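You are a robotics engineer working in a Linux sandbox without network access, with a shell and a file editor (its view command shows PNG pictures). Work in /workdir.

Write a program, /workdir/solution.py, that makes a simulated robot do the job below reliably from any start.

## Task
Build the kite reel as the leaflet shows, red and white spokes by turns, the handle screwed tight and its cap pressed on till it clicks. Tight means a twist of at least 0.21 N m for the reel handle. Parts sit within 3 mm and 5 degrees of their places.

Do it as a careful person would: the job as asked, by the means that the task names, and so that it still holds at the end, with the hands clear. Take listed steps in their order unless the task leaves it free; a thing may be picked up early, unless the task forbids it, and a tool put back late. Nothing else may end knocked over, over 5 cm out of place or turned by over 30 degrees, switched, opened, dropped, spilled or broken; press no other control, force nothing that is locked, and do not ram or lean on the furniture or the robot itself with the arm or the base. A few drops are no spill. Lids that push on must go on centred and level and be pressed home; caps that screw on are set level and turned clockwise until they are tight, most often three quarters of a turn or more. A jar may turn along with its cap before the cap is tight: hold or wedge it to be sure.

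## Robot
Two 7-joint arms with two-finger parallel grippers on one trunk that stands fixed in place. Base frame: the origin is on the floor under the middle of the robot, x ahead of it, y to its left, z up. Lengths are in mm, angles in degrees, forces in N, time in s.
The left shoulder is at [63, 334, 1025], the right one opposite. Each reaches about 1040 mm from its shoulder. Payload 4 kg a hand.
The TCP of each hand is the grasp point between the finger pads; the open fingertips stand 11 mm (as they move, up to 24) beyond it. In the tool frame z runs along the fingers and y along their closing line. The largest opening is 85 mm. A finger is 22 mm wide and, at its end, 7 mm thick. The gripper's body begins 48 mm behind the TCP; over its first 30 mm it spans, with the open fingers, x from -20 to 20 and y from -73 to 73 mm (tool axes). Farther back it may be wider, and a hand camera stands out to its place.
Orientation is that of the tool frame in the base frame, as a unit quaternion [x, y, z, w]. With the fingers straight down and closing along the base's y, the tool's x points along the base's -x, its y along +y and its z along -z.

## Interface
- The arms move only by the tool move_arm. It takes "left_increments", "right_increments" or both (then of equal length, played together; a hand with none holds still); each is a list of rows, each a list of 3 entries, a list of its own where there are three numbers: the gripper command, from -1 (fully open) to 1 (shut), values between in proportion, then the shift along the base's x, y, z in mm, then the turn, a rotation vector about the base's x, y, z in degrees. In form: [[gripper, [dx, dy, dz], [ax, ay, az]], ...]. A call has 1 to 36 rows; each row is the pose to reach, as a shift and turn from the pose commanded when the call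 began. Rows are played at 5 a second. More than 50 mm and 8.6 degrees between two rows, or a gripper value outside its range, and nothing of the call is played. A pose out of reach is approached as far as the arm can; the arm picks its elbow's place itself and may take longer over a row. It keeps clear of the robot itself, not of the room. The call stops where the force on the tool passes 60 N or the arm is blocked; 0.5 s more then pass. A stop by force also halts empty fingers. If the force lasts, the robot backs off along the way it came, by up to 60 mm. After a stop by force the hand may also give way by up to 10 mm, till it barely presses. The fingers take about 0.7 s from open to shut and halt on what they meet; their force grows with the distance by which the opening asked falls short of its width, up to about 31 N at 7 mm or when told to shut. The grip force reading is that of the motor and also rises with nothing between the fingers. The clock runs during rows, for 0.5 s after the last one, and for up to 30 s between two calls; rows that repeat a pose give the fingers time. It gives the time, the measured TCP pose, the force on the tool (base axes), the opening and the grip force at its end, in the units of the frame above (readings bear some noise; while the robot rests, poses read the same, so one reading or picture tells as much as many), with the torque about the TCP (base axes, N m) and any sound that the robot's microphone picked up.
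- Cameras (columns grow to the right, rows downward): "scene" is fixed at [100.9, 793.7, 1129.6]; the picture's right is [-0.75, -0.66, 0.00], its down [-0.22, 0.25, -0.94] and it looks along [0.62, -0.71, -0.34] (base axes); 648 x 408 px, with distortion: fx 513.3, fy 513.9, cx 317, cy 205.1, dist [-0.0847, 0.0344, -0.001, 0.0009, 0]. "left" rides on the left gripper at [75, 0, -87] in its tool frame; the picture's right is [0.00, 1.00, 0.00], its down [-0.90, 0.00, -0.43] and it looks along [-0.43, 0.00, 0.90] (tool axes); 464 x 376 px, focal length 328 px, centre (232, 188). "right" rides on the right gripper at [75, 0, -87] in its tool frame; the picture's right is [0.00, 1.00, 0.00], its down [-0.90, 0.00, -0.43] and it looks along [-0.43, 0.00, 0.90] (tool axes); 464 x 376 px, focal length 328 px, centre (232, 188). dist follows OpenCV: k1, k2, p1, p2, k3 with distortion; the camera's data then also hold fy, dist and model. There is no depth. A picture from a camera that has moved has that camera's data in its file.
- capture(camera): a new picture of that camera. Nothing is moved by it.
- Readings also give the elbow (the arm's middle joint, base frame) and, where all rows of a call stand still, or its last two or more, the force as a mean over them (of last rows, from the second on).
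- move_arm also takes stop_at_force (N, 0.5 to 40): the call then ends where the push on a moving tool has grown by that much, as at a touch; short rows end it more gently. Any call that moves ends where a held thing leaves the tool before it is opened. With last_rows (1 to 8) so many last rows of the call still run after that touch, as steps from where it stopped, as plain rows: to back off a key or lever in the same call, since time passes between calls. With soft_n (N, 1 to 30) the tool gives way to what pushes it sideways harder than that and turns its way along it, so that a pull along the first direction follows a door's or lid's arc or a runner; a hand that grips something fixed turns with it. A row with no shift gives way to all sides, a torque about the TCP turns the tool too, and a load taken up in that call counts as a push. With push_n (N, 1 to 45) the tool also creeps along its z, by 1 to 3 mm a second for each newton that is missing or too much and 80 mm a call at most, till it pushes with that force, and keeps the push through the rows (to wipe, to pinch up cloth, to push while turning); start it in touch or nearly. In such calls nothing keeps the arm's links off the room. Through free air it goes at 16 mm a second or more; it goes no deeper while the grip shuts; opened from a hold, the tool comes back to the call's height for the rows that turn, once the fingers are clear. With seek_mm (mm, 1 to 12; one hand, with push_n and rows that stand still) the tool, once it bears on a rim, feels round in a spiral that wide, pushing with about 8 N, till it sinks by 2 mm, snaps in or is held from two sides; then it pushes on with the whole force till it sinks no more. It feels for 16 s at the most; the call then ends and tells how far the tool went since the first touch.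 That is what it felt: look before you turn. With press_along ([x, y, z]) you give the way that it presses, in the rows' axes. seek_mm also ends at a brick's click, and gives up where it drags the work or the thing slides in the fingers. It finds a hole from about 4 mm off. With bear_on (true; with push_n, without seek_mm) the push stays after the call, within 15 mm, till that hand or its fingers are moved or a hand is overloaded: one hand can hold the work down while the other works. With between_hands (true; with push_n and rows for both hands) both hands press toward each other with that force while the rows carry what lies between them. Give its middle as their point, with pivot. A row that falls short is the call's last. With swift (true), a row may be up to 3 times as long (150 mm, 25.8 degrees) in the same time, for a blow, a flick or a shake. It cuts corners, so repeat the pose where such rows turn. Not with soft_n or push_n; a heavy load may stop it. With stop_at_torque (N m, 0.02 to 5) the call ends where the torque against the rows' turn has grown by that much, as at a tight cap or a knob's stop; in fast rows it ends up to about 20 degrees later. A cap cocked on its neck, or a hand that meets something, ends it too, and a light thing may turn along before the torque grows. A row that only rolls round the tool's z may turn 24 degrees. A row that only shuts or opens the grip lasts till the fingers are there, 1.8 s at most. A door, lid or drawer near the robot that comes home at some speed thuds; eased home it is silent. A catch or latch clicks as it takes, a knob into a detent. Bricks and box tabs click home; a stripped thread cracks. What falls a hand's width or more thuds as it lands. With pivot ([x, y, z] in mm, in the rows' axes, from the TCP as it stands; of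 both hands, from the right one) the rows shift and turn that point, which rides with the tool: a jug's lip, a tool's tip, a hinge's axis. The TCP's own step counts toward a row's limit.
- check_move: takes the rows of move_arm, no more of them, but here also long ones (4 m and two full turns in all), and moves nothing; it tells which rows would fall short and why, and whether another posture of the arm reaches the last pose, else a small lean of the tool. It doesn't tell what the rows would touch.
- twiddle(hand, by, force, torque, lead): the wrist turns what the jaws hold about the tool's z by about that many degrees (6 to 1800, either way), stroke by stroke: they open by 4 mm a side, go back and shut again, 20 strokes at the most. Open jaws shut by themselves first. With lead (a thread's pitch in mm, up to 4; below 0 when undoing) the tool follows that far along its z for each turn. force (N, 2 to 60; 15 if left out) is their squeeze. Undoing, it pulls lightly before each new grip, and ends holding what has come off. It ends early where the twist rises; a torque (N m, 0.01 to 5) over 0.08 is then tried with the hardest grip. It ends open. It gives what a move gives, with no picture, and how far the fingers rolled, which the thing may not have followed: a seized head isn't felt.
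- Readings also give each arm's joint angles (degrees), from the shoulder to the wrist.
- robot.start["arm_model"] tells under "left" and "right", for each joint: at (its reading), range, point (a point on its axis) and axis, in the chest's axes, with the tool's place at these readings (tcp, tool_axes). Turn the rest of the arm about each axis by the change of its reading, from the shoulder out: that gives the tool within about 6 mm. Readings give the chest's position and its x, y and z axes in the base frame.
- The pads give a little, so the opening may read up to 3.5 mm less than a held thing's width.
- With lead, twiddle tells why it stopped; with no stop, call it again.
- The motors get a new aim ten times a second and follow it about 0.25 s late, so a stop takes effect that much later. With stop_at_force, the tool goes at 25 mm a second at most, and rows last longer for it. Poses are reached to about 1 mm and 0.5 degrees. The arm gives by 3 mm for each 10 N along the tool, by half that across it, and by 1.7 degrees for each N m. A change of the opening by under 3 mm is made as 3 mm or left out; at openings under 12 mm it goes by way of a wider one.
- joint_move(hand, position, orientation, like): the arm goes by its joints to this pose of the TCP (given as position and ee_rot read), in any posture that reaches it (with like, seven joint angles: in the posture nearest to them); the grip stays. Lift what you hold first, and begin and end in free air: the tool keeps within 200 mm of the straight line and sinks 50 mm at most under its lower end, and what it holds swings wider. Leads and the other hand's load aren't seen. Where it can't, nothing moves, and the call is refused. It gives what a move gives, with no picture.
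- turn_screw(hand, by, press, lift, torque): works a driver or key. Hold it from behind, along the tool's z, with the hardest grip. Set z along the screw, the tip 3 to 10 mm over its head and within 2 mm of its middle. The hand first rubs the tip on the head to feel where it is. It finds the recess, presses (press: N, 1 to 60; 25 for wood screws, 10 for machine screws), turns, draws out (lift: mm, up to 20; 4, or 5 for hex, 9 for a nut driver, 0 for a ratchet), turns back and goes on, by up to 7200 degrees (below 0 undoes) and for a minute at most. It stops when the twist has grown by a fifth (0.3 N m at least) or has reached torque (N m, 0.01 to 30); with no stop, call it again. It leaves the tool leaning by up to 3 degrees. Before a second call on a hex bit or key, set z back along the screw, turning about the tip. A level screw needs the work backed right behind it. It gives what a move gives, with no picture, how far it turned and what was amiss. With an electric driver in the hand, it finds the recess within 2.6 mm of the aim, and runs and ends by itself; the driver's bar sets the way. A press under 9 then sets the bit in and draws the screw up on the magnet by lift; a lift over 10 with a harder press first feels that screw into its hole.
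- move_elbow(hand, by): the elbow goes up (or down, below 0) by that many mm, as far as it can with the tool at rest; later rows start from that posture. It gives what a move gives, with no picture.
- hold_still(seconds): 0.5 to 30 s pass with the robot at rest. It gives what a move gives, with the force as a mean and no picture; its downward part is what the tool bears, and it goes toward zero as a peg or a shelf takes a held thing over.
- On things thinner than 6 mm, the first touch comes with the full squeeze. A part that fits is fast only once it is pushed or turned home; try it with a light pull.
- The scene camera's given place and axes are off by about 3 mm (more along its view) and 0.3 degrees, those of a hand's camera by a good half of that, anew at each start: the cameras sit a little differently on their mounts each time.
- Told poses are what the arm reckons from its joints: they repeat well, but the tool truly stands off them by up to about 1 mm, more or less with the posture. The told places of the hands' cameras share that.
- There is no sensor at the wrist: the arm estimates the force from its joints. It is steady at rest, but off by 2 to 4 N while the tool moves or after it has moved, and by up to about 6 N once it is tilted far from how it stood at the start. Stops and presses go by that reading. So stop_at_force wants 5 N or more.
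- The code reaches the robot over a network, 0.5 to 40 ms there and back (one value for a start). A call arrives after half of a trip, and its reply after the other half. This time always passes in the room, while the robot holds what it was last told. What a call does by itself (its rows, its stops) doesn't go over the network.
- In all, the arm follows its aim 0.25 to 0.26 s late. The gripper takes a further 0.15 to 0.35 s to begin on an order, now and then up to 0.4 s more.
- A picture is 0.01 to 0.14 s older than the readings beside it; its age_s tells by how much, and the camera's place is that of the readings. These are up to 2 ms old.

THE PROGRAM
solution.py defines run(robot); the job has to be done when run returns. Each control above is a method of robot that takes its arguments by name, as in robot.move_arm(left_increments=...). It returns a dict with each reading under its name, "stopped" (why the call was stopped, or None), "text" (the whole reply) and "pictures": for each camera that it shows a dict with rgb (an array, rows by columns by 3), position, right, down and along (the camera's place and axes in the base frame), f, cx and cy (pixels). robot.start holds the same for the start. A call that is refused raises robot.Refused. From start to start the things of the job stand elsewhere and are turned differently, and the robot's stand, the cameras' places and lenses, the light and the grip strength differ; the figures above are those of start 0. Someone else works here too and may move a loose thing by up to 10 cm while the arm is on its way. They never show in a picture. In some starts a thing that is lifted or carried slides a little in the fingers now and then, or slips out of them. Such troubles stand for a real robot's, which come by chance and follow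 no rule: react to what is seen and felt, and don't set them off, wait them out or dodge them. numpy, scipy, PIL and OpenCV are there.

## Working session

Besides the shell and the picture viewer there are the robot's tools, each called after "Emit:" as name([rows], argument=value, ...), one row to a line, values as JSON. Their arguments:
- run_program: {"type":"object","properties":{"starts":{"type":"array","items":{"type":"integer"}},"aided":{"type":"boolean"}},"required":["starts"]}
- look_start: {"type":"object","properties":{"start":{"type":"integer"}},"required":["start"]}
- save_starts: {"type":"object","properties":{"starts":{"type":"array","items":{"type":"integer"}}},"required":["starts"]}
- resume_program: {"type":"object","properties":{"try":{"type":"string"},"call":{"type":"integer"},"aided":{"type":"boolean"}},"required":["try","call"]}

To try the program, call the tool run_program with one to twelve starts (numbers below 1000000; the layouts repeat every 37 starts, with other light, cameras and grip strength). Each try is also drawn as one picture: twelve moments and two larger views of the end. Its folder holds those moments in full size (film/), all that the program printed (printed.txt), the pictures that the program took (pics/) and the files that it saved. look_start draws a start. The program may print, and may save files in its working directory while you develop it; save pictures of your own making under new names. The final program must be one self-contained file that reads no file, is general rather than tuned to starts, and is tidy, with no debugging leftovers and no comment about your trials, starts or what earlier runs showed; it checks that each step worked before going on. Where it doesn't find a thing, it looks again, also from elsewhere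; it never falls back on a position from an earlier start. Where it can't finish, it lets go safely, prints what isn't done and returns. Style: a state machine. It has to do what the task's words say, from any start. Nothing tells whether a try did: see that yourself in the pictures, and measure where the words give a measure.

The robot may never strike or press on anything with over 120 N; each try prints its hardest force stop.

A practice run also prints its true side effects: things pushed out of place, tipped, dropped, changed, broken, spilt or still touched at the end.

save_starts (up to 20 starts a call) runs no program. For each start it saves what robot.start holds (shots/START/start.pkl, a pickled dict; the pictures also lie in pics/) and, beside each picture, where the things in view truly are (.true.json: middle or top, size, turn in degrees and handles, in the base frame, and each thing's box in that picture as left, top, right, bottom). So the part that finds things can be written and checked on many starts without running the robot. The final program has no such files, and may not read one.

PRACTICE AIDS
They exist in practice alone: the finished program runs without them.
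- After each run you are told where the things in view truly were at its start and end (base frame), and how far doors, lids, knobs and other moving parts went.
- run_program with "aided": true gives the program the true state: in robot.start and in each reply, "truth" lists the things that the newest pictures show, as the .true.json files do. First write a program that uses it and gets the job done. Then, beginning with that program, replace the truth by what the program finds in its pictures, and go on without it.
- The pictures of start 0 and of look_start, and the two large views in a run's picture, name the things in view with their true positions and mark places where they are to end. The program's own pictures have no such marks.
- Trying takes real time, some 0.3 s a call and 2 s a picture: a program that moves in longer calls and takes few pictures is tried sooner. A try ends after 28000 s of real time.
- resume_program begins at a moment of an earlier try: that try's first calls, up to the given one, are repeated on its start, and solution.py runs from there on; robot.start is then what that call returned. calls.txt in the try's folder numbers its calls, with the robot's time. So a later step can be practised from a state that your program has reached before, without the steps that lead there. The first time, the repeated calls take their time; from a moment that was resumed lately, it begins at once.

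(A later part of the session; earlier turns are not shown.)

```bash
cd /workdir && cat src/p3.py
```

```text
# ---------------------------------------------------------------- what is where

class Fault(Exception):
    """A step went wrong in a way that another try may mend."""


def level_attitude(R):
    """The attitude nearest to R that has its axis straight up or straight down."""
    return turn_onto(R[:, 2], UP * np.sign(R[2, 2])) @ R


def lying_attitude(yaw):
    return turn([0, 0, yaw]) @ turn([0, 90, 0])


class Bench:
    """The parts, and the board and the table that they lie on."""

    SURE = 0.42
    LIKELY = 0.3
    BOARD_HALF = np.array([170, 430])
    BOARD_THICKNESS = 9.0
    RACK_MIDDLE, RACK_HALF, RACK_HEIGHT = np.array([-35, 255]), np.array([20, 144]), 10.0

    def __init__(self):
        shapes = [BASE, DISC, *[RED_SPOKE] * 3, *[WHITE_SPOKE] * 3,
                  BEARING, CAP, HANDLE, HUB, COLLAR]
        self.things = [Thing(shape) for shape in shapes]
        self.base, self.disc = self.things[:2]
        self.board_top = 744.0
        self.board = None

    def one(self, shape):
        return next(thing for thing in self.things if thing.shape is shape)

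    def known(self, *but):
        return [thing for thing in self.things if thing.pose is not None and thing not in but]

    def fitted(self):
        return [thing for thing in self.things if thing.seat is not None]

    def obstacles(self, *but):
        """Points on all known parts but these, and on the rack's edge."""
        return np.concatenate([thing.skin for thing in self.known(*but)] + [self.rack_edge])

    @property
    def rack_edge(self):
        along = np.linspace(-1, 1, 60)
        outline = [(side, step) for side in (-1, 1) for step in along]
        outline += [(step, side) for side in (-1, 1) for step in along[::6]]
        points = self.board.out(np.pad(self.RACK_MIDDLE + self.RACK_HALF * outline, ((0, 0), (0, 1))))
        return points * [1, 1, 0] + UP * (self.board_top + self.RACK_HEIGHT - 1)

    def set_reel(self, pose):
        self.base.pose = Pose(pose.p, turn(UP * bearing_of(pose.R[:, 0])))
        for thing in self.fitted():
            thing.pose = self.base.pose * thing.seat

    def beyond_board(self, points):
        """How far the points lie outside the board's outline; below 0 inside."""
        return (np.abs(self.board.into(points)[..., :2]) - self.BOARD_HALF).max(-1)

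    def beyond_rack(self, points):
        local = self.board.into(points)[..., :2]
        return (np.abs(local - self.RACK_MIDDLE) - self.RACK_HALF).max(-1)

    def ground(self, points):
        """The height of the table, the board or the rack under the points."""
        return (self.board_top - self.BOARD_THICKNESS * (self.beyond_board(points) > 3)
                + self.RACK_HEIGHT * (self.beyond_rack(points) < 0))

    def place_board(self):
        """Takes the board's place from the spokes in its rack, and its height from the base."""
        spokes = np.array([thing.pose.p for thing in self.known()
                           if thing.shape in SPOKES and thing.lean < 15])
        if len(spokes) < 3 or self.base.pose is None:
            raise Fault('the rack of spokes or the disc with the axle was not found')
        slope = np.polyfit(spokes[:, 1], spokes[:, 0], 1)[0]
        ends = spokes[[spokes[:, 1].argmin(), spokes[:, 1].argmax()]]
        rack = Pose(ends.mean(0), turn([0, 0, -np.degrees(np.arctan(slope))]))
        self.board = rack * Pose([*-self.RACK_MIDDLE, 0])
        if abs(self.base.pose.p[2] - self.board_top) > 7:
            self.board_top = self.base.pose.p[2]

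    def settle(self, thing):
        """Sets a thing that rests level, or nearly so, exactly on what bears it."""
        shape, pose = thing.shape, thing.pose
        levels = [self.board_top - self.BOARD_THICKNESS, self.board_top]
        beyond = self.beyond_board(thing.middle)
        if abs(beyond) > shape.radius + 4 or shape in (BASE, DISC):
            levels = [levels[int(beyond < 0)]]
        if abs(thing.lean - 90) < 5:
            attitude = turn_onto(pose.axis, pose.axis * [1, 1, 0]) @ pose.R
        elif min(thing.lean, 180 - thing.lean) < (5 if shape.height > 30 else 15):
            attitude = level_attitude(pose.R)
        else:
            return
        rests = [resting_pose(shape, attitude, np.array([*thing.middle[:2], level]))
                 for level in levels]
        misses = [abs(rest.out(shape.middle)[2] - thing.middle[2]) for rest in rests]
        if min(misses) < 6:
            thing.pose = rests[int(np.argmin(misses))]

    def refine(self, thing, pose, views, first):
        """The score and pose of the best fit to the views, starting from a pose seen in one."""
        shape, others = thing.shape, self.known(thing)
        model = Thing(shape, pose)
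        lying = abs(model.lean - 90) < 45
        lean = 8.0 if lying else 0.3 if shape.holes else 2.0
        model.pose = fit_pose([first], model, others, [4, 4, 1, lean, lean, lean], 5, False)
        ray = unit(first.camera.p - model.middle)
        starts = [(model.pose.moved(ray * rise / ray[2]), lean) for rise in (3, -6)]
        if self.board is not None and abs(self.beyond_board(model.middle)) < shape.size + 5:
            local = self.board.into(model.middle)[:2]
            side = int((np.abs(local) - self.BOARD_HALF).argmax())
            edge = np.cross(UP, self.board.R[:, side] * np.sign(local[side]))
            if not shape.holes and (lying or shape.height < 30):
                slope = turn(edge * (12 if lying else 22))
                starts.append((model.pose.turned(slope, model.middle), 6.0))
        fits = []
        for model.pose, lean in starts:
            model.pose = fit_pose(views, model, others, [4, 4, 3, lean, lean, lean], 5, False)
            if not any(model.overlaps(other) for other in others if other.seat is None):
                fits.append((judge(views, model, others), model.pose))
        return max(fits, key=lambda fit: fit[0], default=(0.0, pose))

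    def attitudes(self, shape, usual):
        """The attitudes in which a part usually rests, or those of one that has fallen."""
        if shape.holes:
            return [np.eye(3)] if usual else []
        if usual != (shape is HANDLE):
            return [np.eye(3)]
        period = 180 if shape.two_way else 360
        step = 7.5 if shape.height > 30 else 15
        lying = [lying_attitude(yaw) for yaw in np.arange(0, period, step)]
        return lying + [OVER] * (shape is CAP)

    def find(self, things, views, usual=True, sure=SURE):
        """Looks for these things, all of one shape, in the views and notes those it finds."""
        shape = things[0].shape
        attitudes = self.attitudes(shape, usual)
        step = 4.0 if len(attitudes) > 1 else 2.0
        places = [(self.board_top - 3, None, np.inf)]
        if self.board is not None and self.base.pose is not None and shape is not BASE:
            places.append((self.deck.pose.p[2] + self.deck.shape.holes[1], self.deck.middle, 85))
        hits = sorted(((score, pose, view) for view in views for place in places
                       for score, pose in sweep(view, shape, attitudes, step, *place)),
                      key=lambda hit: -hit[0])
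        tried, fits = [], []
        for _, pose, view in hits:
            model = Thing(shape, pose)
            if any(model.overlaps(other) for other in self.known(*things) + tried):
                continue
            tried.append(model)
            same_hand = [other for other in views if other.side == view.side]
            fits.append((*self.refine(things[0], pose, same_hand, view), same_hand))
            if len(tried) > len(things) + 3:
                break
        missing = list(things)
        for score, pose, same_hand in sorted(fits, key=lambda fit: -fit[0]):
            model = Thing(shape, pose)
            taken = any(model.overlaps(thing) for thing in things if thing not in missing)
            if missing and score > sure and not taken:
                thing = missing.pop(0)
                thing.pose, thing.views = pose, same_hand
                if shape.holes:
                    thing.pose = fit_spin(same_hand, thing, self.known(thing))
                if self.board is not None:
                    self.settle(thing)
        return not missing

    def find_discs(self, views):
        """The two discs look alike: each is the one whose middle fits it better."""
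        for thing, rival in ((self.base, DISC), (self.disc, BASE)):
            if thing.pose is None and self.find([thing], views):
                swapped = thing.pose.moved(UP * (thing.shape.holes[1] - rival.holes[1]))
                if judge(thing.views, Thing(rival, swapped), []) > judge(thing.views, thing, []):
                    thing.pose = None

    def follow(self, thing, view, reach=8.0):
        """Updates a loose thing from a new view; tells whether it is about where it was."""
        others = self.known(thing)
        model = Thing(thing.shape, thing.pose)
        level = min(model.lean, 180 - model.lean) < 1
        lean, spin = (0.1, 1.0) if level else (2.0, 8.0)
        for span in (reach, 3.0):
            model.pose = fit_pose([view], model, others, [5, 5, 0.3, lean, lean, spin], span)
        if judge([view], model, others) < self.LIKELY:
            return False
        stayed = flat_distance(model.middle, thing.middle) < 5
        thing.views = [old for old in thing.views if stayed and old.side == view.side][-3:] + [view]
        if not level and len(thing.views) > 1:
            model.pose = fit_pose(thing.views, model, others, [2, 2, 2, 4, 4, 4], 3.0)
            self.settle(model)
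            model.pose = fit_pose([view], model, others, [2, 2, 0.1, 0.1, 0.1, 2], 3.0)
        thing.pose = model.pose
        return True

    @property
    def deck(self):
        """The reel's upper disc."""
        return self.disc if self.disc.seat else self.base

    def shows_reel(self, view):
        """Whether enough of the upper disc should be in the view to tell the reel's place."""
        circle = ring(SPOKE_CIRCLE, self.deck.shape.holes[1] + 1, np.arange(24) * np.pi / 12)
        return view.sees(self.deck.pose.out(circle), self.known(self.deck)).mean() > 0.2

    def follow_reel(self, view, reach=8.0):
        """Updates the reel from a new view; tells whether it is about where it was."""
        before, deck = self.base.pose, self.deck
        reel = [self.base, *self.fitted()]
        loose = self.known(*reel)
        level = [0.05, 0.05]
        self.set_reel(fit_motion([view], [deck], self.known(deck), [6, 6, 0.5, *level, 0.1], reach,
                                 holes=False) * before)
        filled = [round(bearing_of(thing.seat.p) / 60) % 6 for thing in self.fitted()
                  if thing.seat.p[:2].any() and deck is self.base]
        centred = [thing for thing in self.fitted() if thing is not deck and not thing.seat.p[:2].any()]
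        spun = fit_spin([view], deck, loose + centred, filled)
        self.set_reel(spun * deck.pose.inverse() * self.base.pose)
        self.set_reel(fit_motion([view], reel, loose, [2, 2, 0.7, *level, 1.5], 3.0) * self.base.pose)
        if judge([view], deck, self.known(deck)) < self.SURE:
            self.set_reel(before)
            return False
        return True

    def search_reel(self, view, radius):
        """Looks for the reel within this radius of where it was; tells whether it was found."""
        deck, before = self.deck, self.base.pose
        hits = sweep(view, deck.shape, [np.eye(3)], 2.5, deck.pose.p[2], deck.middle, radius)
        rival = None if self.disc.seat or self.disc.pose is None else self.disc.middle
        shifts = [(pose.p - deck.pose.p) * [1, 1, 0]
                  for _, pose in sorted(hits, key=lambda hit: -hit[0])
                  if rival is None or flat_distance(pose.p, rival) > 40]
        for shift in shifts[:3]:
            self.set_reel(before.moved(shift))
            if self.follow_reel(view):
                return True
        self.set_reel(before)
        return False

    def free_spots(self, thing, radius):
        """Places on the board, and how much room a thing of this radius has at each."""
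        xs, ys = (np.arange(-half + 32, half - 31, 12.0) for half in self.BOARD_HALF)
        spots = self.board.out(np.stack(np.meshgrid(xs, ys, [0]), -1).reshape(-1, 3))
        spots[:, 2] = self.board_top
        room = self.beyond_rack(spots)
        for other in self.known(thing):
            if other.middle[2] - other.shape.size < self.board_top + 100:
                apart = np.linalg.norm(spots[:, None, :2] - other.skin[::3, :2], axis=-1)
                room = np.minimum(room, apart.min(1))
        return spots, room - radius
```

```bash
cd /workdir && cat src/p4.py
```

```text
# ---------------------------------------------------------------- the arms

class Arm:
    """One arm with its hand, its camera and what it holds."""

    UPPER_ARM, FOREARM, HAND = 421.0, 314.0, 310.0
    OPEN = 85.3

    def __init__(self, robot, side):
        self.robot, self.side = robot, side
        start = robot.start
        chest = Pose(start['chest position'], np.array(start['chest axes']).T)
        self.shoulder = chest.out(start['arm_model'][side]['point'][1])
        self.senses = np.where(np.arange(7) % 2, 1, 1 if side == 'left' else -1)
        self.mount_error = Pose([0, 0, 0])
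        self.command = -1.0
        self.load = self.hold = None
        self.heard_click = False
        self.note(start)

    def note(self, reply):
        def reading(name):
            return np.array(reply[f'{self.side}_{name}'], float)

        self.pose = Pose(reading('position'), Rotation.from_quat(reading('ee_rot')).as_matrix())
        self.gap, self.joints = float(reading('finger_gap')), reading('joint angles') * self.senses
        self.force, self.torque = reading('ft_force'), reading('wrist_torque')
        self.stopped = reply['stopped'] or ''
        self.heard_click |= bool(re.search('heard:.*(snap|click)', reply['text']))
        if self.load is not None:
            thing = self.load
            thing.pose = self.pose * self.hold
            if 'left the tool' in self.stopped or self.gap < thing.shape.width / 2:
                self.load = None
                thing.lose()
                raise Fault(f'the {thing.shape.name} slipped out of the {self.side} hand')

    def take(self, thing):
        self.load, self.hold = thing, self.pose.inverse() * thing.pose

    def azimuth(self, point):
        return bearing_of(point - self.shoulder)

    def posture(self, pose):
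        """Joint angles for the pose with the elbow up, and the strain that it takes: 0 when
        it is easy, infinite when it is out of reach or needs a straight or flipped wrist."""
        wrist = pose.p - self.HAND * pose.axis - self.shoulder
        span = np.linalg.norm(wrist)
        a, b, c = self.UPPER_ARM, self.FOREARM, np.clip(span, 200, 734)
        pitch = angle_between(UP, wrist) - np.degrees(np.arccos((a * a + c * c - b * b) / (2 * a * c)))
        elbow = 180 - np.degrees(np.arccos((a * a + b * b - c * c) / (2 * a * b)))
        forearm = turn([0, 0, bearing_of(wrist)]) @ turn([0, pitch + elbow, 0])
        hand = forearm.T @ pose.R @ turn([0, 0, 180])
        swivel, bend = bearing_of(hand[:, 2]), angle_between(hand[:, 2], UP)
        roll = bearing_of((turn([0, -bend, 0]) @ turn([0, 0, -swivel]) @ hand)[:, 0])
        joints = np.array([-bearing_of(wrist), pitch, 0, elbow, swivel, bend, roll])
        across = -np.sign(self.shoulder[1]) * pose.p[1]
        if not (255 < span < 727 and 10 < bend < 110 and abs(swivel) < 120 and abs(roll) < 158
                and across < 260):
            return joints, np.inf
        return joints, (0.15 * max(span - 680, 0) + 0.02 * abs(roll) + 0.1 * max(abs(roll) - 110, 0)
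                        + 0.02 * abs(swivel) + 0.1 * max(abs(swivel) - 85, 0)
                        + 0.2 * max(30 - bend, 0))

    def strain(self, *poses):
        return max(self.posture(pose)[1] for pose in poses)

    def route(self, goal, step):
        """Poses in a straight line to the goal; the wrist rolls the way that its range allows."""
        start = self.pose
        roll = turn_of(start.R.T @ turn_onto(goal.axis, start.axis) @ goal.R)[2]
        if angle_between(start.axis, goal.axis) > 45 or abs(roll) > 45:
            roll = self.posture(goal)[0][6] - self.joints[6]
        swing = turn_of(goal.R @ turn([0, 0, -roll]) @ start.R.T)

        def attitude(share):
            return turn(swing * share) @ start.R @ turn([0, 0, roll * share])

        pace = max(np.linalg.norm(turn_of(attitude(s + 0.01) @ attitude(s).T)) for s in (0, 0.5, 1))
        count = int(max(np.linalg.norm(goal.p - start.p) / step, pace * 100 / 7.5)) + 1
        return [Pose(start.p + (goal.p - start.p) * share, attitude(share))
                for share in np.arange(1, count + 1) / count]

    def rows(self, poses):
        return [[self.command, (pose.p - self.pose.p).tolist(),
                 turn_of(pose.R @ self.pose.R.T).tolist()] for pose in poses]

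    def send(self, rows, **options):
        self.note(self.robot.move_arm(**{f'{self.side}_increments': rows}, **options))

    def reaches(self, poses):
        rows = self.rows(poses[::-1][::len(poses) // 30 + 1][::-1])
        return 'short' not in self.robot.check_move(**{f'{self.side}_increments': rows})['text']

    def play(self, poses):
        """Goes through the poses, which are a row apart, in free air."""
        calls = np.array_split(np.arange(len(poses)), len(poses) // 22 + 1)
        for call in calls:
            rows = self.rows([poses[i] for i in call])
            self.send(rows + rows[-1:])
            self.check_arrival(poses[call[-1]])

    def check_arrival(self, goal):
        if (self.stopped or np.linalg.norm(self.pose.p - goal.p) > 8
                or np.linalg.norm(turn_of(self.pose.R @ goal.R.T)) > 5):
            raise Fault(f'the {self.side} arm did not get to {goal.p.round()} {self.stopped}')

    def go(self, goal, step=40.0):
        self.play(self.route(goal, step))

    def swing_to(self, goal):
        """Goes to the goal by the joints, into the posture with the elbow up."""
        self.note(self.robot.joint_move(
            hand=self.side, position=goal.p.tolist(),
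            orientation=Rotation.from_matrix(goal.R).as_quat().tolist(),
            like=(self.posture(goal)[0] * self.senses).tolist()))
        self.check_arrival(goal)

    def aim(self, goal, within=0.35):
        """Corrects what a move has missed sideways."""
        for _ in range(4):
            if (flat_distance(self.pose.p, goal.p) < within and abs(self.pose.p[2] - goal.p[2]) < 2
                    and np.linalg.norm(turn_of(self.pose.R @ goal.R.T)) < within):
                break
            self.go(goal, 10.0)

    def feel_to(self, goal, force=10.0, step=5.0):
        """Moves to the goal, but stops at a touch. Tells whether it touched."""
        poses = self.route(goal, step)
        for call in np.array_split(np.arange(len(poses)), len(poses) // 36 + 1):
            self.send(self.rows([poses[i] for i in call]), stop_at_force=force)
            if self.stopped:
                return True
        self.check_arrival(goal)
        return False

    def rise(self, height):
        """Goes straight up, also out of a touch."""
        steps = np.linspace(0, height, int(height / 15) + 2)[1:]
        self.send([[self.command, [0, 0, z], [0, 0, 0]] for z in [*steps.tolist(), height]])

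    def stay(self, count=2, **options):
        self.send([[self.command, [0, 0, 0], [0, 0, 0]]] * count, **options)

    def open_to(self, gap):
        self.load = None
        self.command = 1 - 2 * min(gap, self.OPEN) / self.OPEN
        self.stay()

    def shut(self):
        self.command = 1.0
        self.stay()

    def roll(self, angle, sink=0.0, step=22.0, **options):
        """Rolls the hand about its own axis; above 0 is clockwise when it points down."""
        count = int(abs(angle) / step) + 1
        self.send([[self.command, [0, 0, -sink * share], (self.pose.axis * angle * share).tolist()]
                   for share in np.arange(1, count + 1) / count], **options)

    def twist(self, angle, step, torque):
        """Rolls clockwise, but stops at this torque. Tells whether it met that."""
        self.roll(angle, step=step, stop_at_torque=torque)
        return 'torque' in self.stopped

    def look(self):
        picture = self.robot.capture(camera=self.side)['pictures'][self.side]
        return View(picture, self.side, self.pose, self.gap, self.mount_error)

    def fit_hold(self, view, thing):
        """Shift and turn of the thing (tool frame) between the pads that fit the view best.
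        The cap's round top does not show its tilt."""
        def place(x, _):
            return view.tool * nudge(x, UP * 12) * view.tool.inverse(), view.camera

        tilt = 0.2 if thing.shape is CAP else 5.0
        x = fit_edges([view], [thing], [], place, [3, 0.5, 3, 0.5, tilt, 1], 9.0)
        closer = Thing(thing.shape, place(x, view)[0] * thing.pose)
        return x + fit_edges([view], [closer], [], place, [1, 0.3, 1, 0.3, 0.4 * tilt, 1], 3.0)

    def measure_hold(self, view):
        """Updates how the load sits in the fingers, if it has slid."""
        thing = self.load
        x = self.fit_hold(view, thing)
        slid = Thing(thing.shape, self.pose * nudge(x, UP * 12) * self.hold)
        shift = np.linalg.norm(view.project(slid.skin) - view.project(thing.skin), axis=1).mean()
        if shift > 2.0 and judge([view], slid, []) > 1.1 * judge([view], thing, []):
            thing.pose = slid.pose
            self.take(thing)


# ---------------------------------------------------------------- planning

class Planner:
    """Chooses grips and ways that are in reach and clear of the parts."""

    def __init__(self, bench):
        self.bench = bench

    def headroom(self, tool, gap):
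        """How far the fingertips, and the rest of the hand, are above the ground."""
        boxes = hand_boxes(gap)
        corners = np.array([[np.where(pick, high, low) * [1, side, 1] for side in (1, -1)
                             for pick in itertools.product((0, 1), repeat=3)]
                            for low, high in boxes])
        corners = tool.out(corners)
        above = (corners[..., 2] - self.bench.ground(corners)).min(1)
        return above[0], above[1:].min()

    def room(self, tool, gap, obstacles):
        """How far the hand is from the nearest obstacle."""
        near = obstacles[np.linalg.norm(obstacles - tool.p + 130 * tool.axis, axis=1) < 230]
        return box_distances(tool.into(near), hand_boxes(gap)).min(initial=50.0)

    def grip_on(self, shape, pose, yaw, tilt, gap):
        """The hand's pose in the part's frame, as deep as the ground lets it go, or None."""
        axes = tool_axes(yaw, tilt)
        floor = shape.holes[1] if shape.holes else -np.inf
        for depth in np.arange(shape.grip_depth, finger_length(shape.width) - 0.9, 0.5):
            grip = Pose(UP * shape.grip_height - depth * axes[:, 2], axes)
            tips = grip.out([[x, 0, finger_length(shape.width)] for x in (-11, 11)])
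            room = [self.headroom(pose * grip, opening) for opening in (shape.width, gap)]
            if min(room[0][1], room[1][1]) < -5:
                break
            if tips[:, 2].min() > floor + 1 and (np.min(room, 0) > [0.9, 4]).all():
                return grip
        return None

    def picks(self, arm, thing, tilt):
        """(cost, the thing's pose, grip, opening) for each way to take it with this tilt."""
        shape, obstacles = thing.shape, self.bench.obstacles(thing)
        lying = abs(thing.lean - 90) < 45
        poses = [thing.pose]
        if shape.two_way:
            poses.append(thing.pose * Pose(UP * shape.height, OVER))
        for pose in poses:
            first = bearing_of(pose.R.T @ (-UP if lying else self.bench.board.R[:, 0]))
            for yaw, spare in itertools.product(first + np.arange(0, 360, 180 if lying else 15),
                                                (24, 13)):
                gap = shape.width + spare
                tool = pose * Pose(UP * shape.grip_height, tool_axes(yaw, tilt))
                if tool.axis[2] > -0.65 or arm.strain(tool) == np.inf:
                    continue
                middle = self.grip_on(shape, pose, yaw, tilt, gap)
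                for shift, back in () if middle is None else ((0, 0), (4, 0), (-4, 0), (0, 3), (0, 6)):
                    grip = middle * Pose([shift, 0, -back])
                    tool, depth = pose * grip, grip.into(UP * shape.grip_height)[2]
                    if depth > finger_length(shape.width) - 0.8:
                        break
                    room = self.room(tool, gap, obstacles)
                    cost = (arm.strain(tool, tool.moved(UP * 70)) - min(room, 14) - spare / 4
                            + 1.5 * depth + 0.6 * abs(shift))
                    if room > 3 and cost < np.inf and self.headroom(tool, gap)[0] > 0.8:
                        yield cost, pose, grip, gap
                    if room > 8:
                        break

    def placing(self, arm, thing, hold, goal, spins, lift):
        """(cost, pose of the hand) for the best of these spins with which a thing that is held
        this way is brought to the goal from above."""
        obstacles, gap = self.bench.obstacles(thing), thing.shape.width + 12
        best = (np.inf, None)
        for spin in spins:
            tool = goal * Pose([0, 0, 0], turn([0, 0, spin])) * hold.inverse()
            strain = arm.strain(tool, tool.moved(UP * lift))
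            if strain - 14 >= best[0]:
                continue
            tips, body = self.headroom(tool, gap)
            room = min(self.room(tool, gap, obstacles), body)
            if tips > -2 and room > -1 and strain - min(room, 14) < best[0]:
                best = (strain - min(room, 14), tool)
        return best

    def plan(self, arm, thing, tilts, goals, spins, lift):
        """The cheapest (pose of the thing, grip, opening, goal) for taking the thing to one of
        the goals, which come with costs of their own; None if there is no way."""
        best = (np.inf, None)
        for tilt in tilts:
            ways = sorted(self.picks(arm, thing, tilt), key=lambda way: way[0])
            for (cost, pose, grip, gap), (extra, goal) in itertools.product(ways[:2], goals):
                cost += extra + 0.3 * abs(tilt - tilts[0])
                if cost - 14 < best[0]:
                    cost += self.placing(arm, thing, grip.inverse(), goal, spins, lift)[0]
                    if cost < best[0]:
                        best = (cost, (pose, grip, gap, goal))
        return best[1]

    def is_clear(self, arm, tool, obstacles):
        margin = 22.0 if arm.load is None else 6.0 if arm.load.shape is BASE else 12.0
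        if min(*self.headroom(tool, arm.gap), self.room(tool, arm.gap, obstacles)) < margin:
            return False
        if arm.load is None:
            return True
        load = Thing(arm.load.shape, tool * arm.hold)
        skin = load.skin
        return min(load.distances(obstacles).min(),
                   (skin[:, 2] - self.bench.ground(skin)).min()) > margin

    def way(self, arm, goal):
        """Poses, a row apart, that lead over everything to the goal or to a clear place above
        it: first up, then across, then down."""
        obstacles = self.bench.obstacles(arm.load)
        line = [arm.pose] + arm.route(goal, 20.0)
        heights = []
        for pose in line:
            lift = 0.0
            while lift < 300 and not self.is_clear(arm, pose.moved(UP * lift), obstacles):
                lift += 8.0
            heights.append(pose.p[2] + lift)
        padded = np.pad(heights, 1, 'edge')
        tops = np.max([padded[:-2], padded[1:-1], padded[2:]], 0)
        tops = np.minimum(np.maximum.accumulate(tops), np.maximum.accumulate(tops[::-1])[::-1])
        for i in range(1, len(tops)):
            tops[i] = max(tops[i], tops[i - 1] - 32)
            tops[-1 - i] = max(tops[-1 - i], tops[-i] - 32)
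        across = [Pose([*pose.p[:2], top], pose.R) for pose, top in zip(line, tops)]
        up, down = tops[0] - arm.pose.p[2], heights[-1] - tops[-1]
        return ([arm.pose.moved(UP * z) for z in np.linspace(0, up, int(up / 20) + 2)[1:-1]] + across
                + [across[-1].moved(UP * z) for z in np.linspace(0, down, int(-down / 20) + 2)[1:]])
```

```bash
cd /workdir && sed -n 1,380p src/p5.py
```

```text
# ---------------------------------------------------------------- the job

AXLE_TIP = 137.0
SEATS = {HUB: 15.0, DISC: 80.0, BEARING: 103.0, COLLAR: 112.0, HANDLE: 124.0, CAP: 214.0}
THREAD_LENGTH = 6.0
TIGHT, FIRM = 0.21, 0.48
ANY_SPIN = np.arange(0, 360, 15)
HOLE_SPINS = np.arange(0, 360, 60)
UPRIGHT_TILTS = (0, 12, -12, 25, -25)
RAISING_TILTS = (-62, -50, -40, 50, 62)


class Job:
    """The state machine. A state does its step, checks it and names the next state."""

    TRIES = 9

    def __init__(self, robot):
        self.robot = robot
        self.bench = Bench()
        self.planner = Planner(self.bench)
        self.left, self.right = Arm(robot, 'left'), Arm(robot, 'right')
        self.reel_lost = False
        self.state = 'survey'
        self.steps = {
            'survey': self.survey,
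            'disc with axle': self.bring_base,
            'hub': self.fit_hub,
            **{f'red spoke {n + 1}': functools.partial(self.fit_spoke, RED_SPOKE, 2 * n)
               for n in range(3)},
            **{f'white spoke {n + 1}': functools.partial(self.fit_spoke, WHITE_SPOKE, 2 * n + 1)
               for n in range(3)},
            'drilled disc': lambda: self.fit_on_axle(DISC),
            'ball bearing': lambda: self.fit_on_axle(BEARING, drop=2.0),
            'brass collar': lambda: self.fit_on_axle(COLLAR),
            'handle set on': self.set_handle_on,
            'handle run down': self.run_handle_down,
            'handle tight': self.tighten_handle,
            'cap set on': self.set_cap_on,
            'cap pressed home': self.press_cap}

    def run(self):
        states = list(self.steps)
        faults = dict.fromkeys(states, 0)
        while self.state != 'done' and faults[self.state] < self.TRIES:
            try:
                if faults[self.state]:
                    self.recover()
                following = self.steps[self.state]()
                self.state = following or (states + ['done'])[states.index(self.state) + 1]
            except (Fault, self.robot.Refused) as fault:
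                print(f'{self.state}: {fault}')
                faults[self.state] += 1
        if self.state == 'done':
            print('the kite reel is built')
        else:
            print('not done:', ', '.join(states[states.index(self.state):]))
        self.finish()

    def recover(self):
        """After a fault: an empty hand opens and rises clear of whatever is near it."""
        for arm in (self.right, self.left):
            height = arm.pose.p[2] - self.bench.board_top
            if arm.load is None and height < 270:
                if arm.command > 0 and arm.gap > 3:
                    arm.open_to(arm.gap + 14)
                rise = max(135 - height, 20)
                arm.rise(rise if arm.strain(arm.pose.moved(UP * rise)) < np.inf else 20)
        if self.reel_lost:
            self.find_reel()

    def finish(self):
        """Puts down whatever is still held and takes the hands clear."""
        for arm in (self.left, self.right):
            for step in (self.set_aside, self.set_down_here, self.park):
                try:
                    step(arm)
                except (Fault, self.robot.Refused) as fault:
                    print(f'clearing the {arm.side} hand: {fault}')

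    # ---- moving about

    def other(self, arm):
        return self.right if arm is self.left else self.left

    def parking(self, arm):
        return Pose(arm.shoulder + [380, np.sign(arm.shoulder[1]) * 170, 10], tool_axes(0))

    def park(self, arm):
        if self.bench.board is not None and flat_distance(arm.pose.p, self.parking(arm).p) > 20:
            self.travel(arm, self.parking(arm), alone=False)

    def travel(self, arm, goal, alone=True):
        """Takes the hand over everything to the goal, or as low above it as is clear."""
        if alone and abs(goal.p[1] - self.other(arm).pose.p[1]) < 400:
            self.park(self.other(arm))
        poses = self.planner.way(arm, goal)
        turning = np.linalg.norm(turn_of(goal.R @ arm.pose.R.T)) > 60
        if not (turning or abs(arm.joints[4]) > 80) or arm.reaches(poses):
            arm.play(poses)
            return
        arm.go(self.airy(arm, arm.pose, arm.pose.R), 20.0)
        above = self.airy(arm, goal, goal.R)
        try:
            arm.swing_to(above)
        except self.robot.Refused:
            stages = arm.route(above, 25.0)
            for stage in stages[::-5][::-1]:
                arm.swing_to(stage)
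        arm.play(self.planner.way(arm, goal))

    def airy(self, arm, pose, R):
        """A pose in reach, high above the parts, over or short of the given one."""
        high = Pose([*pose.p[:2], self.bench.board_top + 290], R)
        inward = -heading(arm.azimuth(pose.p))
        options = [high.moved(inward * back) for back in (0, 40, 80, 120)]
        return next((option for option in options if arm.strain(option) < np.inf), options[-1])

    def view_of(self, arm, point, yaw, tilt, distance):
        """The hand's pose from which its camera has the point a little above the middle."""
        axes = tool_axes(yaw, tilt)
        return Pose(point - axes @ np.array([75 - 0.33 * distance, 0, distance - 87]), axes)

    def look_from_two_sides(self, point, arm=None):
        arms = [arm] if arm else sorted((self.left, self.right),
                                        key=lambda arm: flat_distance(arm.shoulder, point))
        for arm in arms:
            facing = arm.azimuth(point)
            for tilt in (20, 35):
                poses = [self.view_of(arm, point, facing, tilt, 250).turned(
                    turn(heading(facing) * swing), point) for swing in (-22, 22)]
                if arm.strain(*poses) < np.inf and arm.load is None:
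                    self.travel(arm, poses[0])
                    arm.open_to(arm.OPEN)
                    views = [arm.look()]
                    self.travel(arm, poses[1])
                    return views + [arm.look()]
        return []

    def look_over_table(self, shift=(0, 0)):
        views = []
        for arm, ys in ((self.right, (-420, -230, -40)), (self.left, (160, 360, 560))):
            if arm.load is not None:
                continue
            poses = [Pose([565 + shift[0], y + shift[1], self.bench.board_top + 276], tool_axes(0, 25))
                     for y in ys]
            poses = [pose for pose in poses if arm.strain(pose) < np.inf]
            if self.bench.board is None:
                arm.swing_to(poses[0])
            else:
                self.travel(arm, poses[0])
            arm.open_to(arm.OPEN)
            for pose in poses:
                arm.go(pose)
                views.append(arm.look())
            arm.go(self.parking(arm))
        return views

    # ---- finding things

    def survey(self):
        bench, views = self.bench, []
        bench.board = None
        for arm in (self.left, self.right):
            arm.swing_to(self.parking(arm))
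        for shift in ((0, 0), (90, 95)):
            views += self.look_over_table(shift)
            bench.find_discs(views)
            for shape in SPOKES:
                bench.find([thing for thing in bench.things if thing.shape is shape], views)
            if len(bench.known()) >= 8:
                break
        bench.place_board()
        for thing in bench.known():
            bench.settle(thing)
        for shape in (BEARING, CAP, HANDLE, HUB, COLLAR):
            things = [bench.one(shape)]
            bench.find(things, views) or bench.find(things, views, usual=False)
        for disc in (bench.base, bench.disc):
            self.locate(disc)
        for arm in (self.right, self.left):
            self.calibrate(arm, min(bench.base, bench.disc,
                                    key=lambda disc: flat_distance(disc.middle, arm.shoulder)))
        for view in views:
            view.camera = view.told * getattr(self, view.side).mount_error
        for thing in bench.known(bench.base, bench.disc):
            thing.pose = fit_pose(thing.views, thing, bench.known(thing), [4, 4, 1, 0.3, 0.3, 1], 5)
        bench.place_board()
        for thing in bench.known():
            bench.settle(thing)

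    def calibrate(self, arm, disc):
        """Finds how the camera sits on the hand, from views of a disc with the wrist rolled."""
        facing = arm.azimuth(disc.middle)
        options = [tool_axes(facing, tilt) for tilt in (0, 10, 20, 30)]
        options = [Pose(disc.pose.p - 225 * axes[:, 2], axes) for axes in options]
        above = min(options, key=lambda pose: arm.strain(pose) + 0.1 * angle_between(pose.axis, -UP))
        self.travel(arm, above * Pose([0, 0, 0], turn([0, 0, -100])))
        views = [arm.look()]
        for _ in range(2):
            arm.roll(100)
            arm.stay()
            views.append(arm.look())
        others = self.bench.known(disc)

        def place(x, view):
            return nudge(x[6:], disc.pose.p), view.told * Pose(x[:3], turn(x[3:6]))

        spread = [3, 3, 3, 0.3, 0.3, 0.2, 5, 5, 0.1, 0.1, 0.1, 2]
        x = fit_edges(views, [disc], others, place, spread, 9.0)
        mount_error = Pose(x[:3], turn(x[3:6]))
        model = Thing(disc.shape, nudge(x[6:], disc.pose.p) * disc.pose)
        for view in views:
            view.camera = view.told * mount_error
        if min(judge([view], model, others) for view in views) < self.bench.SURE:
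            disc.lose()
            raise Fault(f'the {disc.shape.name} was not where it had been seen')
        arm.mount_error, disc.pose = mount_error, model.pose

    def spot(self, thing, views):
        if thing.shape.holes:
            self.bench.find_discs(views)
        elif not self.bench.find([thing], views):
            self.bench.find([thing], views, usual=False)
        return thing.pose is not None

    def locate(self, thing):
        """Makes sure that a loose thing's place is known: looks near where it was last seen,
        then all over the table."""
        if thing.pose is not None:
            return
        if thing.last_seen is not None:
            near = np.array([*thing.last_seen[:2], self.bench.board_top + 20])
            if self.spot(thing, self.look_from_two_sides(near)):
                return
        for shift in ((0, 0), (90, 95), (110, -60)):
            if self.spot(thing, self.look_over_table(shift)):
                return
        raise Fault(f'the {thing.shape.name} was not found')

    def study(self, thing):
        """Measures height and slope of a thing that does not simply stand on the board."""
        bench = self.bench
        inside = bench.beyond_board(thing.middle) < -min(thing.shape.size + 5, 40)
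        if inside and thing.lean < 5 and abs(thing.pose.p[2] - bench.board_top) < 3:
            return
        views = self.look_from_two_sides(thing.middle)
        if views:
            score, pose = bench.refine(thing, thing.pose, views, views[0])
            if score < bench.SURE:
                thing.lose()
                if not self.spot(thing, views):
                    raise Fault(f'the {thing.shape.name} was not where it had been seen')
            else:
                thing.pose, thing.views = pose, views
                bench.settle(thing)

    def watch_reel(self, view):
        """Updates the reel's place from the view; it is a fault if that has changed much."""
        if not self.bench.follow_reel(view):
            self.reel_lost = not self.bench.search_reel(view, 130)
            raise Fault('the reel is not to be seen' if self.reel_lost else 'the reel has been moved')

    def find_reel(self):
        """Looks for the reel from both sides of where it was, then all over the table."""
        near = self.bench.base.middle
        for look in (lambda: self.look_from_two_sides(near), self.look_over_table):
            if any(self.bench.search_reel(view, 250) for view in look()):
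                self.reel_lost = False
                return
        raise Fault('the reel was not found')

    def look_at_reel(self, arm, above=0.0):
        """Looks at the reel from over its top, or as near to that as the arm reaches."""
        bench = self.bench
        top = max(thing.skin[:, 2].max() for thing in [bench.base, *bench.fitted()])
        over = np.array([*bench.base.pose.p[:2], max(top, bench.board_top + above) + 50])
        facing = arm.azimuth(over)
        poses = [Pose(over - back * heading(facing), tool_axes(facing, tilt))
                 for back, tilt in ((25, 8), (40, 16), (70, 28), (120, 45), (170, 58))]
        self.travel(arm, next((pose for pose in poses if arm.strain(pose) < 5), poses[-1]))
        return arm.look()

    # ---- taking and putting

    def pick(self, arm, thing, pose, grip, gap):
        """Takes the thing, which is looked at again from above and between the fingers."""
        bench, shape = self.bench, thing.shape
        thing.pose = pose
        if arm.gap < gap - 2 or arm.gap > gap + 4:
            arm.open_to(gap)
        self.travel(arm, (pose * grip).moved(UP * 30))
        view = arm.look()
        if not bench.follow(thing, view):
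            thing.lose()
            self.spot(thing, [view])
            raise Fault(f'the {shape.name} was not where it had been seen')
        if flat_distance(thing.pose.p, pose.p) > 9:
            raise Fault(f'the {shape.name} has moved')
        grasp = thing.pose * grip
        arm.go(Pose([*grasp.p[:2], arm.pose.p[2]], grasp.R))
        if arm.feel_to(grasp, force=9.0):
            if arm.pose.p[2] > grasp.p[2] + 2:
                raise Fault(f'the fingers met something above the {shape.name}')
            arm.rise(2.5)
        view = arm.look()
        found = bench.follow(thing, view, reach=6.0)
        miss = arm.pose.into((thing.pose * grip).p)
        if not found or abs(miss[0]) > 3.5 or abs(miss[1]) > 5:
            thing.lose()
            raise Fault(f'the {shape.name} is not between the fingers')
        if np.abs(miss[:2]).max() > 1.2:
            arm.go(Pose([*(thing.pose * grip).p[:2], arm.pose.p[2]], arm.pose.R))
        arm.shut()
        if abs(arm.gap - shape.width) > 3:
            thing.lose()
            raise Fault(f'the fingers did not close on the {shape.name}')
        hold = arm.pose.inverse() * thing.pose
        held_at = hold.out(UP * shape.grip_height)
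        hold = hold.turned(turn_onto(hold.axis, hold.axis * [1, 0, 1]), held_at)
        thing.pose = arm.pose * hold.moved(held_at * [0, -1, 0])
        arm.take(thing)
        arm.heard_click = False

    def let_go(self, arm):
        arm.open_to(arm.load.shape.width + 14)

    def hand_pose(self, arm, goal, spins, lift):
        tool = self.planner.placing(arm, arm.load, arm.hold, goal, spins, lift)[1]
        if tool is None:
            raise Fault(f'no way to bring the {arm.load.shape.name} to its place')
        return tool

    def put_down(self, arm, goal, spins=ANY_SPIN):
        thing = arm.load
        self.travel(arm, self.hand_pose(arm, goal, spins, 30))
        arm.measure_hold(arm.look())
        tool = self.hand_pose(arm, goal, spins, 30)
        self.travel(arm, tool)
        if not arm.feel_to(tool.moved(UP * 4)):
            arm.feel_to(tool.moved(UP * -9), force=7.0, step=1.5)
        miss = arm.pose.p[2] - tool.p[2]
        if miss > 10:
            raise Fault(f'the {thing.shape.name} met something on its way down')
        self.let_go(arm)
        spot = np.array([*thing.middle[:2], self.bench.board_top])
        thing.pose, thing.views = resting_pose(thing.shape, thing.pose.R, spot), []
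        self.bench.settle(thing)

    def set_aside(self, arm):
        """Puts the load down on a free place, upright if it can stand, and if need be with
        the fingertips touching down first."""
        thing = arm.load
        if thing is None:
            return
        attitudes = [np.eye(3)] * (thing.shape not in SPOKES)
        attitudes += [lying_attitude(yaw) for yaw in range(0, 360, 60)]
        for attitude, above in itertools.product(attitudes + [thing.pose.R], (0, 9)):
            for _, goal in self.free_goals(thing, attitude):
                goal = goal.moved(UP * above)
                if self.planner.placing(arm, thing, arm.hold, goal, ANY_SPIN, 30)[1] is not None:
                    self.put_down(arm, goal)
                    return
        raise Fault(f'no place to put the {thing.shape.name} down')

    def set_down_here(self, arm):
        """Lowers the load straight down until it touches, and lets go of it."""
        if arm.load is not None:
            arm.feel_to(arm.pose.moved(UP * (self.bench.board_top - 15 - arm.load.skin[:, 2].min())))
            self.let_go(arm)

    def free_goals(self, thing, attitude, reach=610.0, near=None):
        """A few (cost, pose) of free places for the thing, well in reach of the left hand."""
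        shape = thing.shape
        lying = abs(attitude[2, 2]) < 0.5
        spots, room = self.bench.free_spots(thing, shape.size if lying else shape.radius)
        near = thing.middle if near is None else near
        wanted = 15 if shape.holes else 55
```

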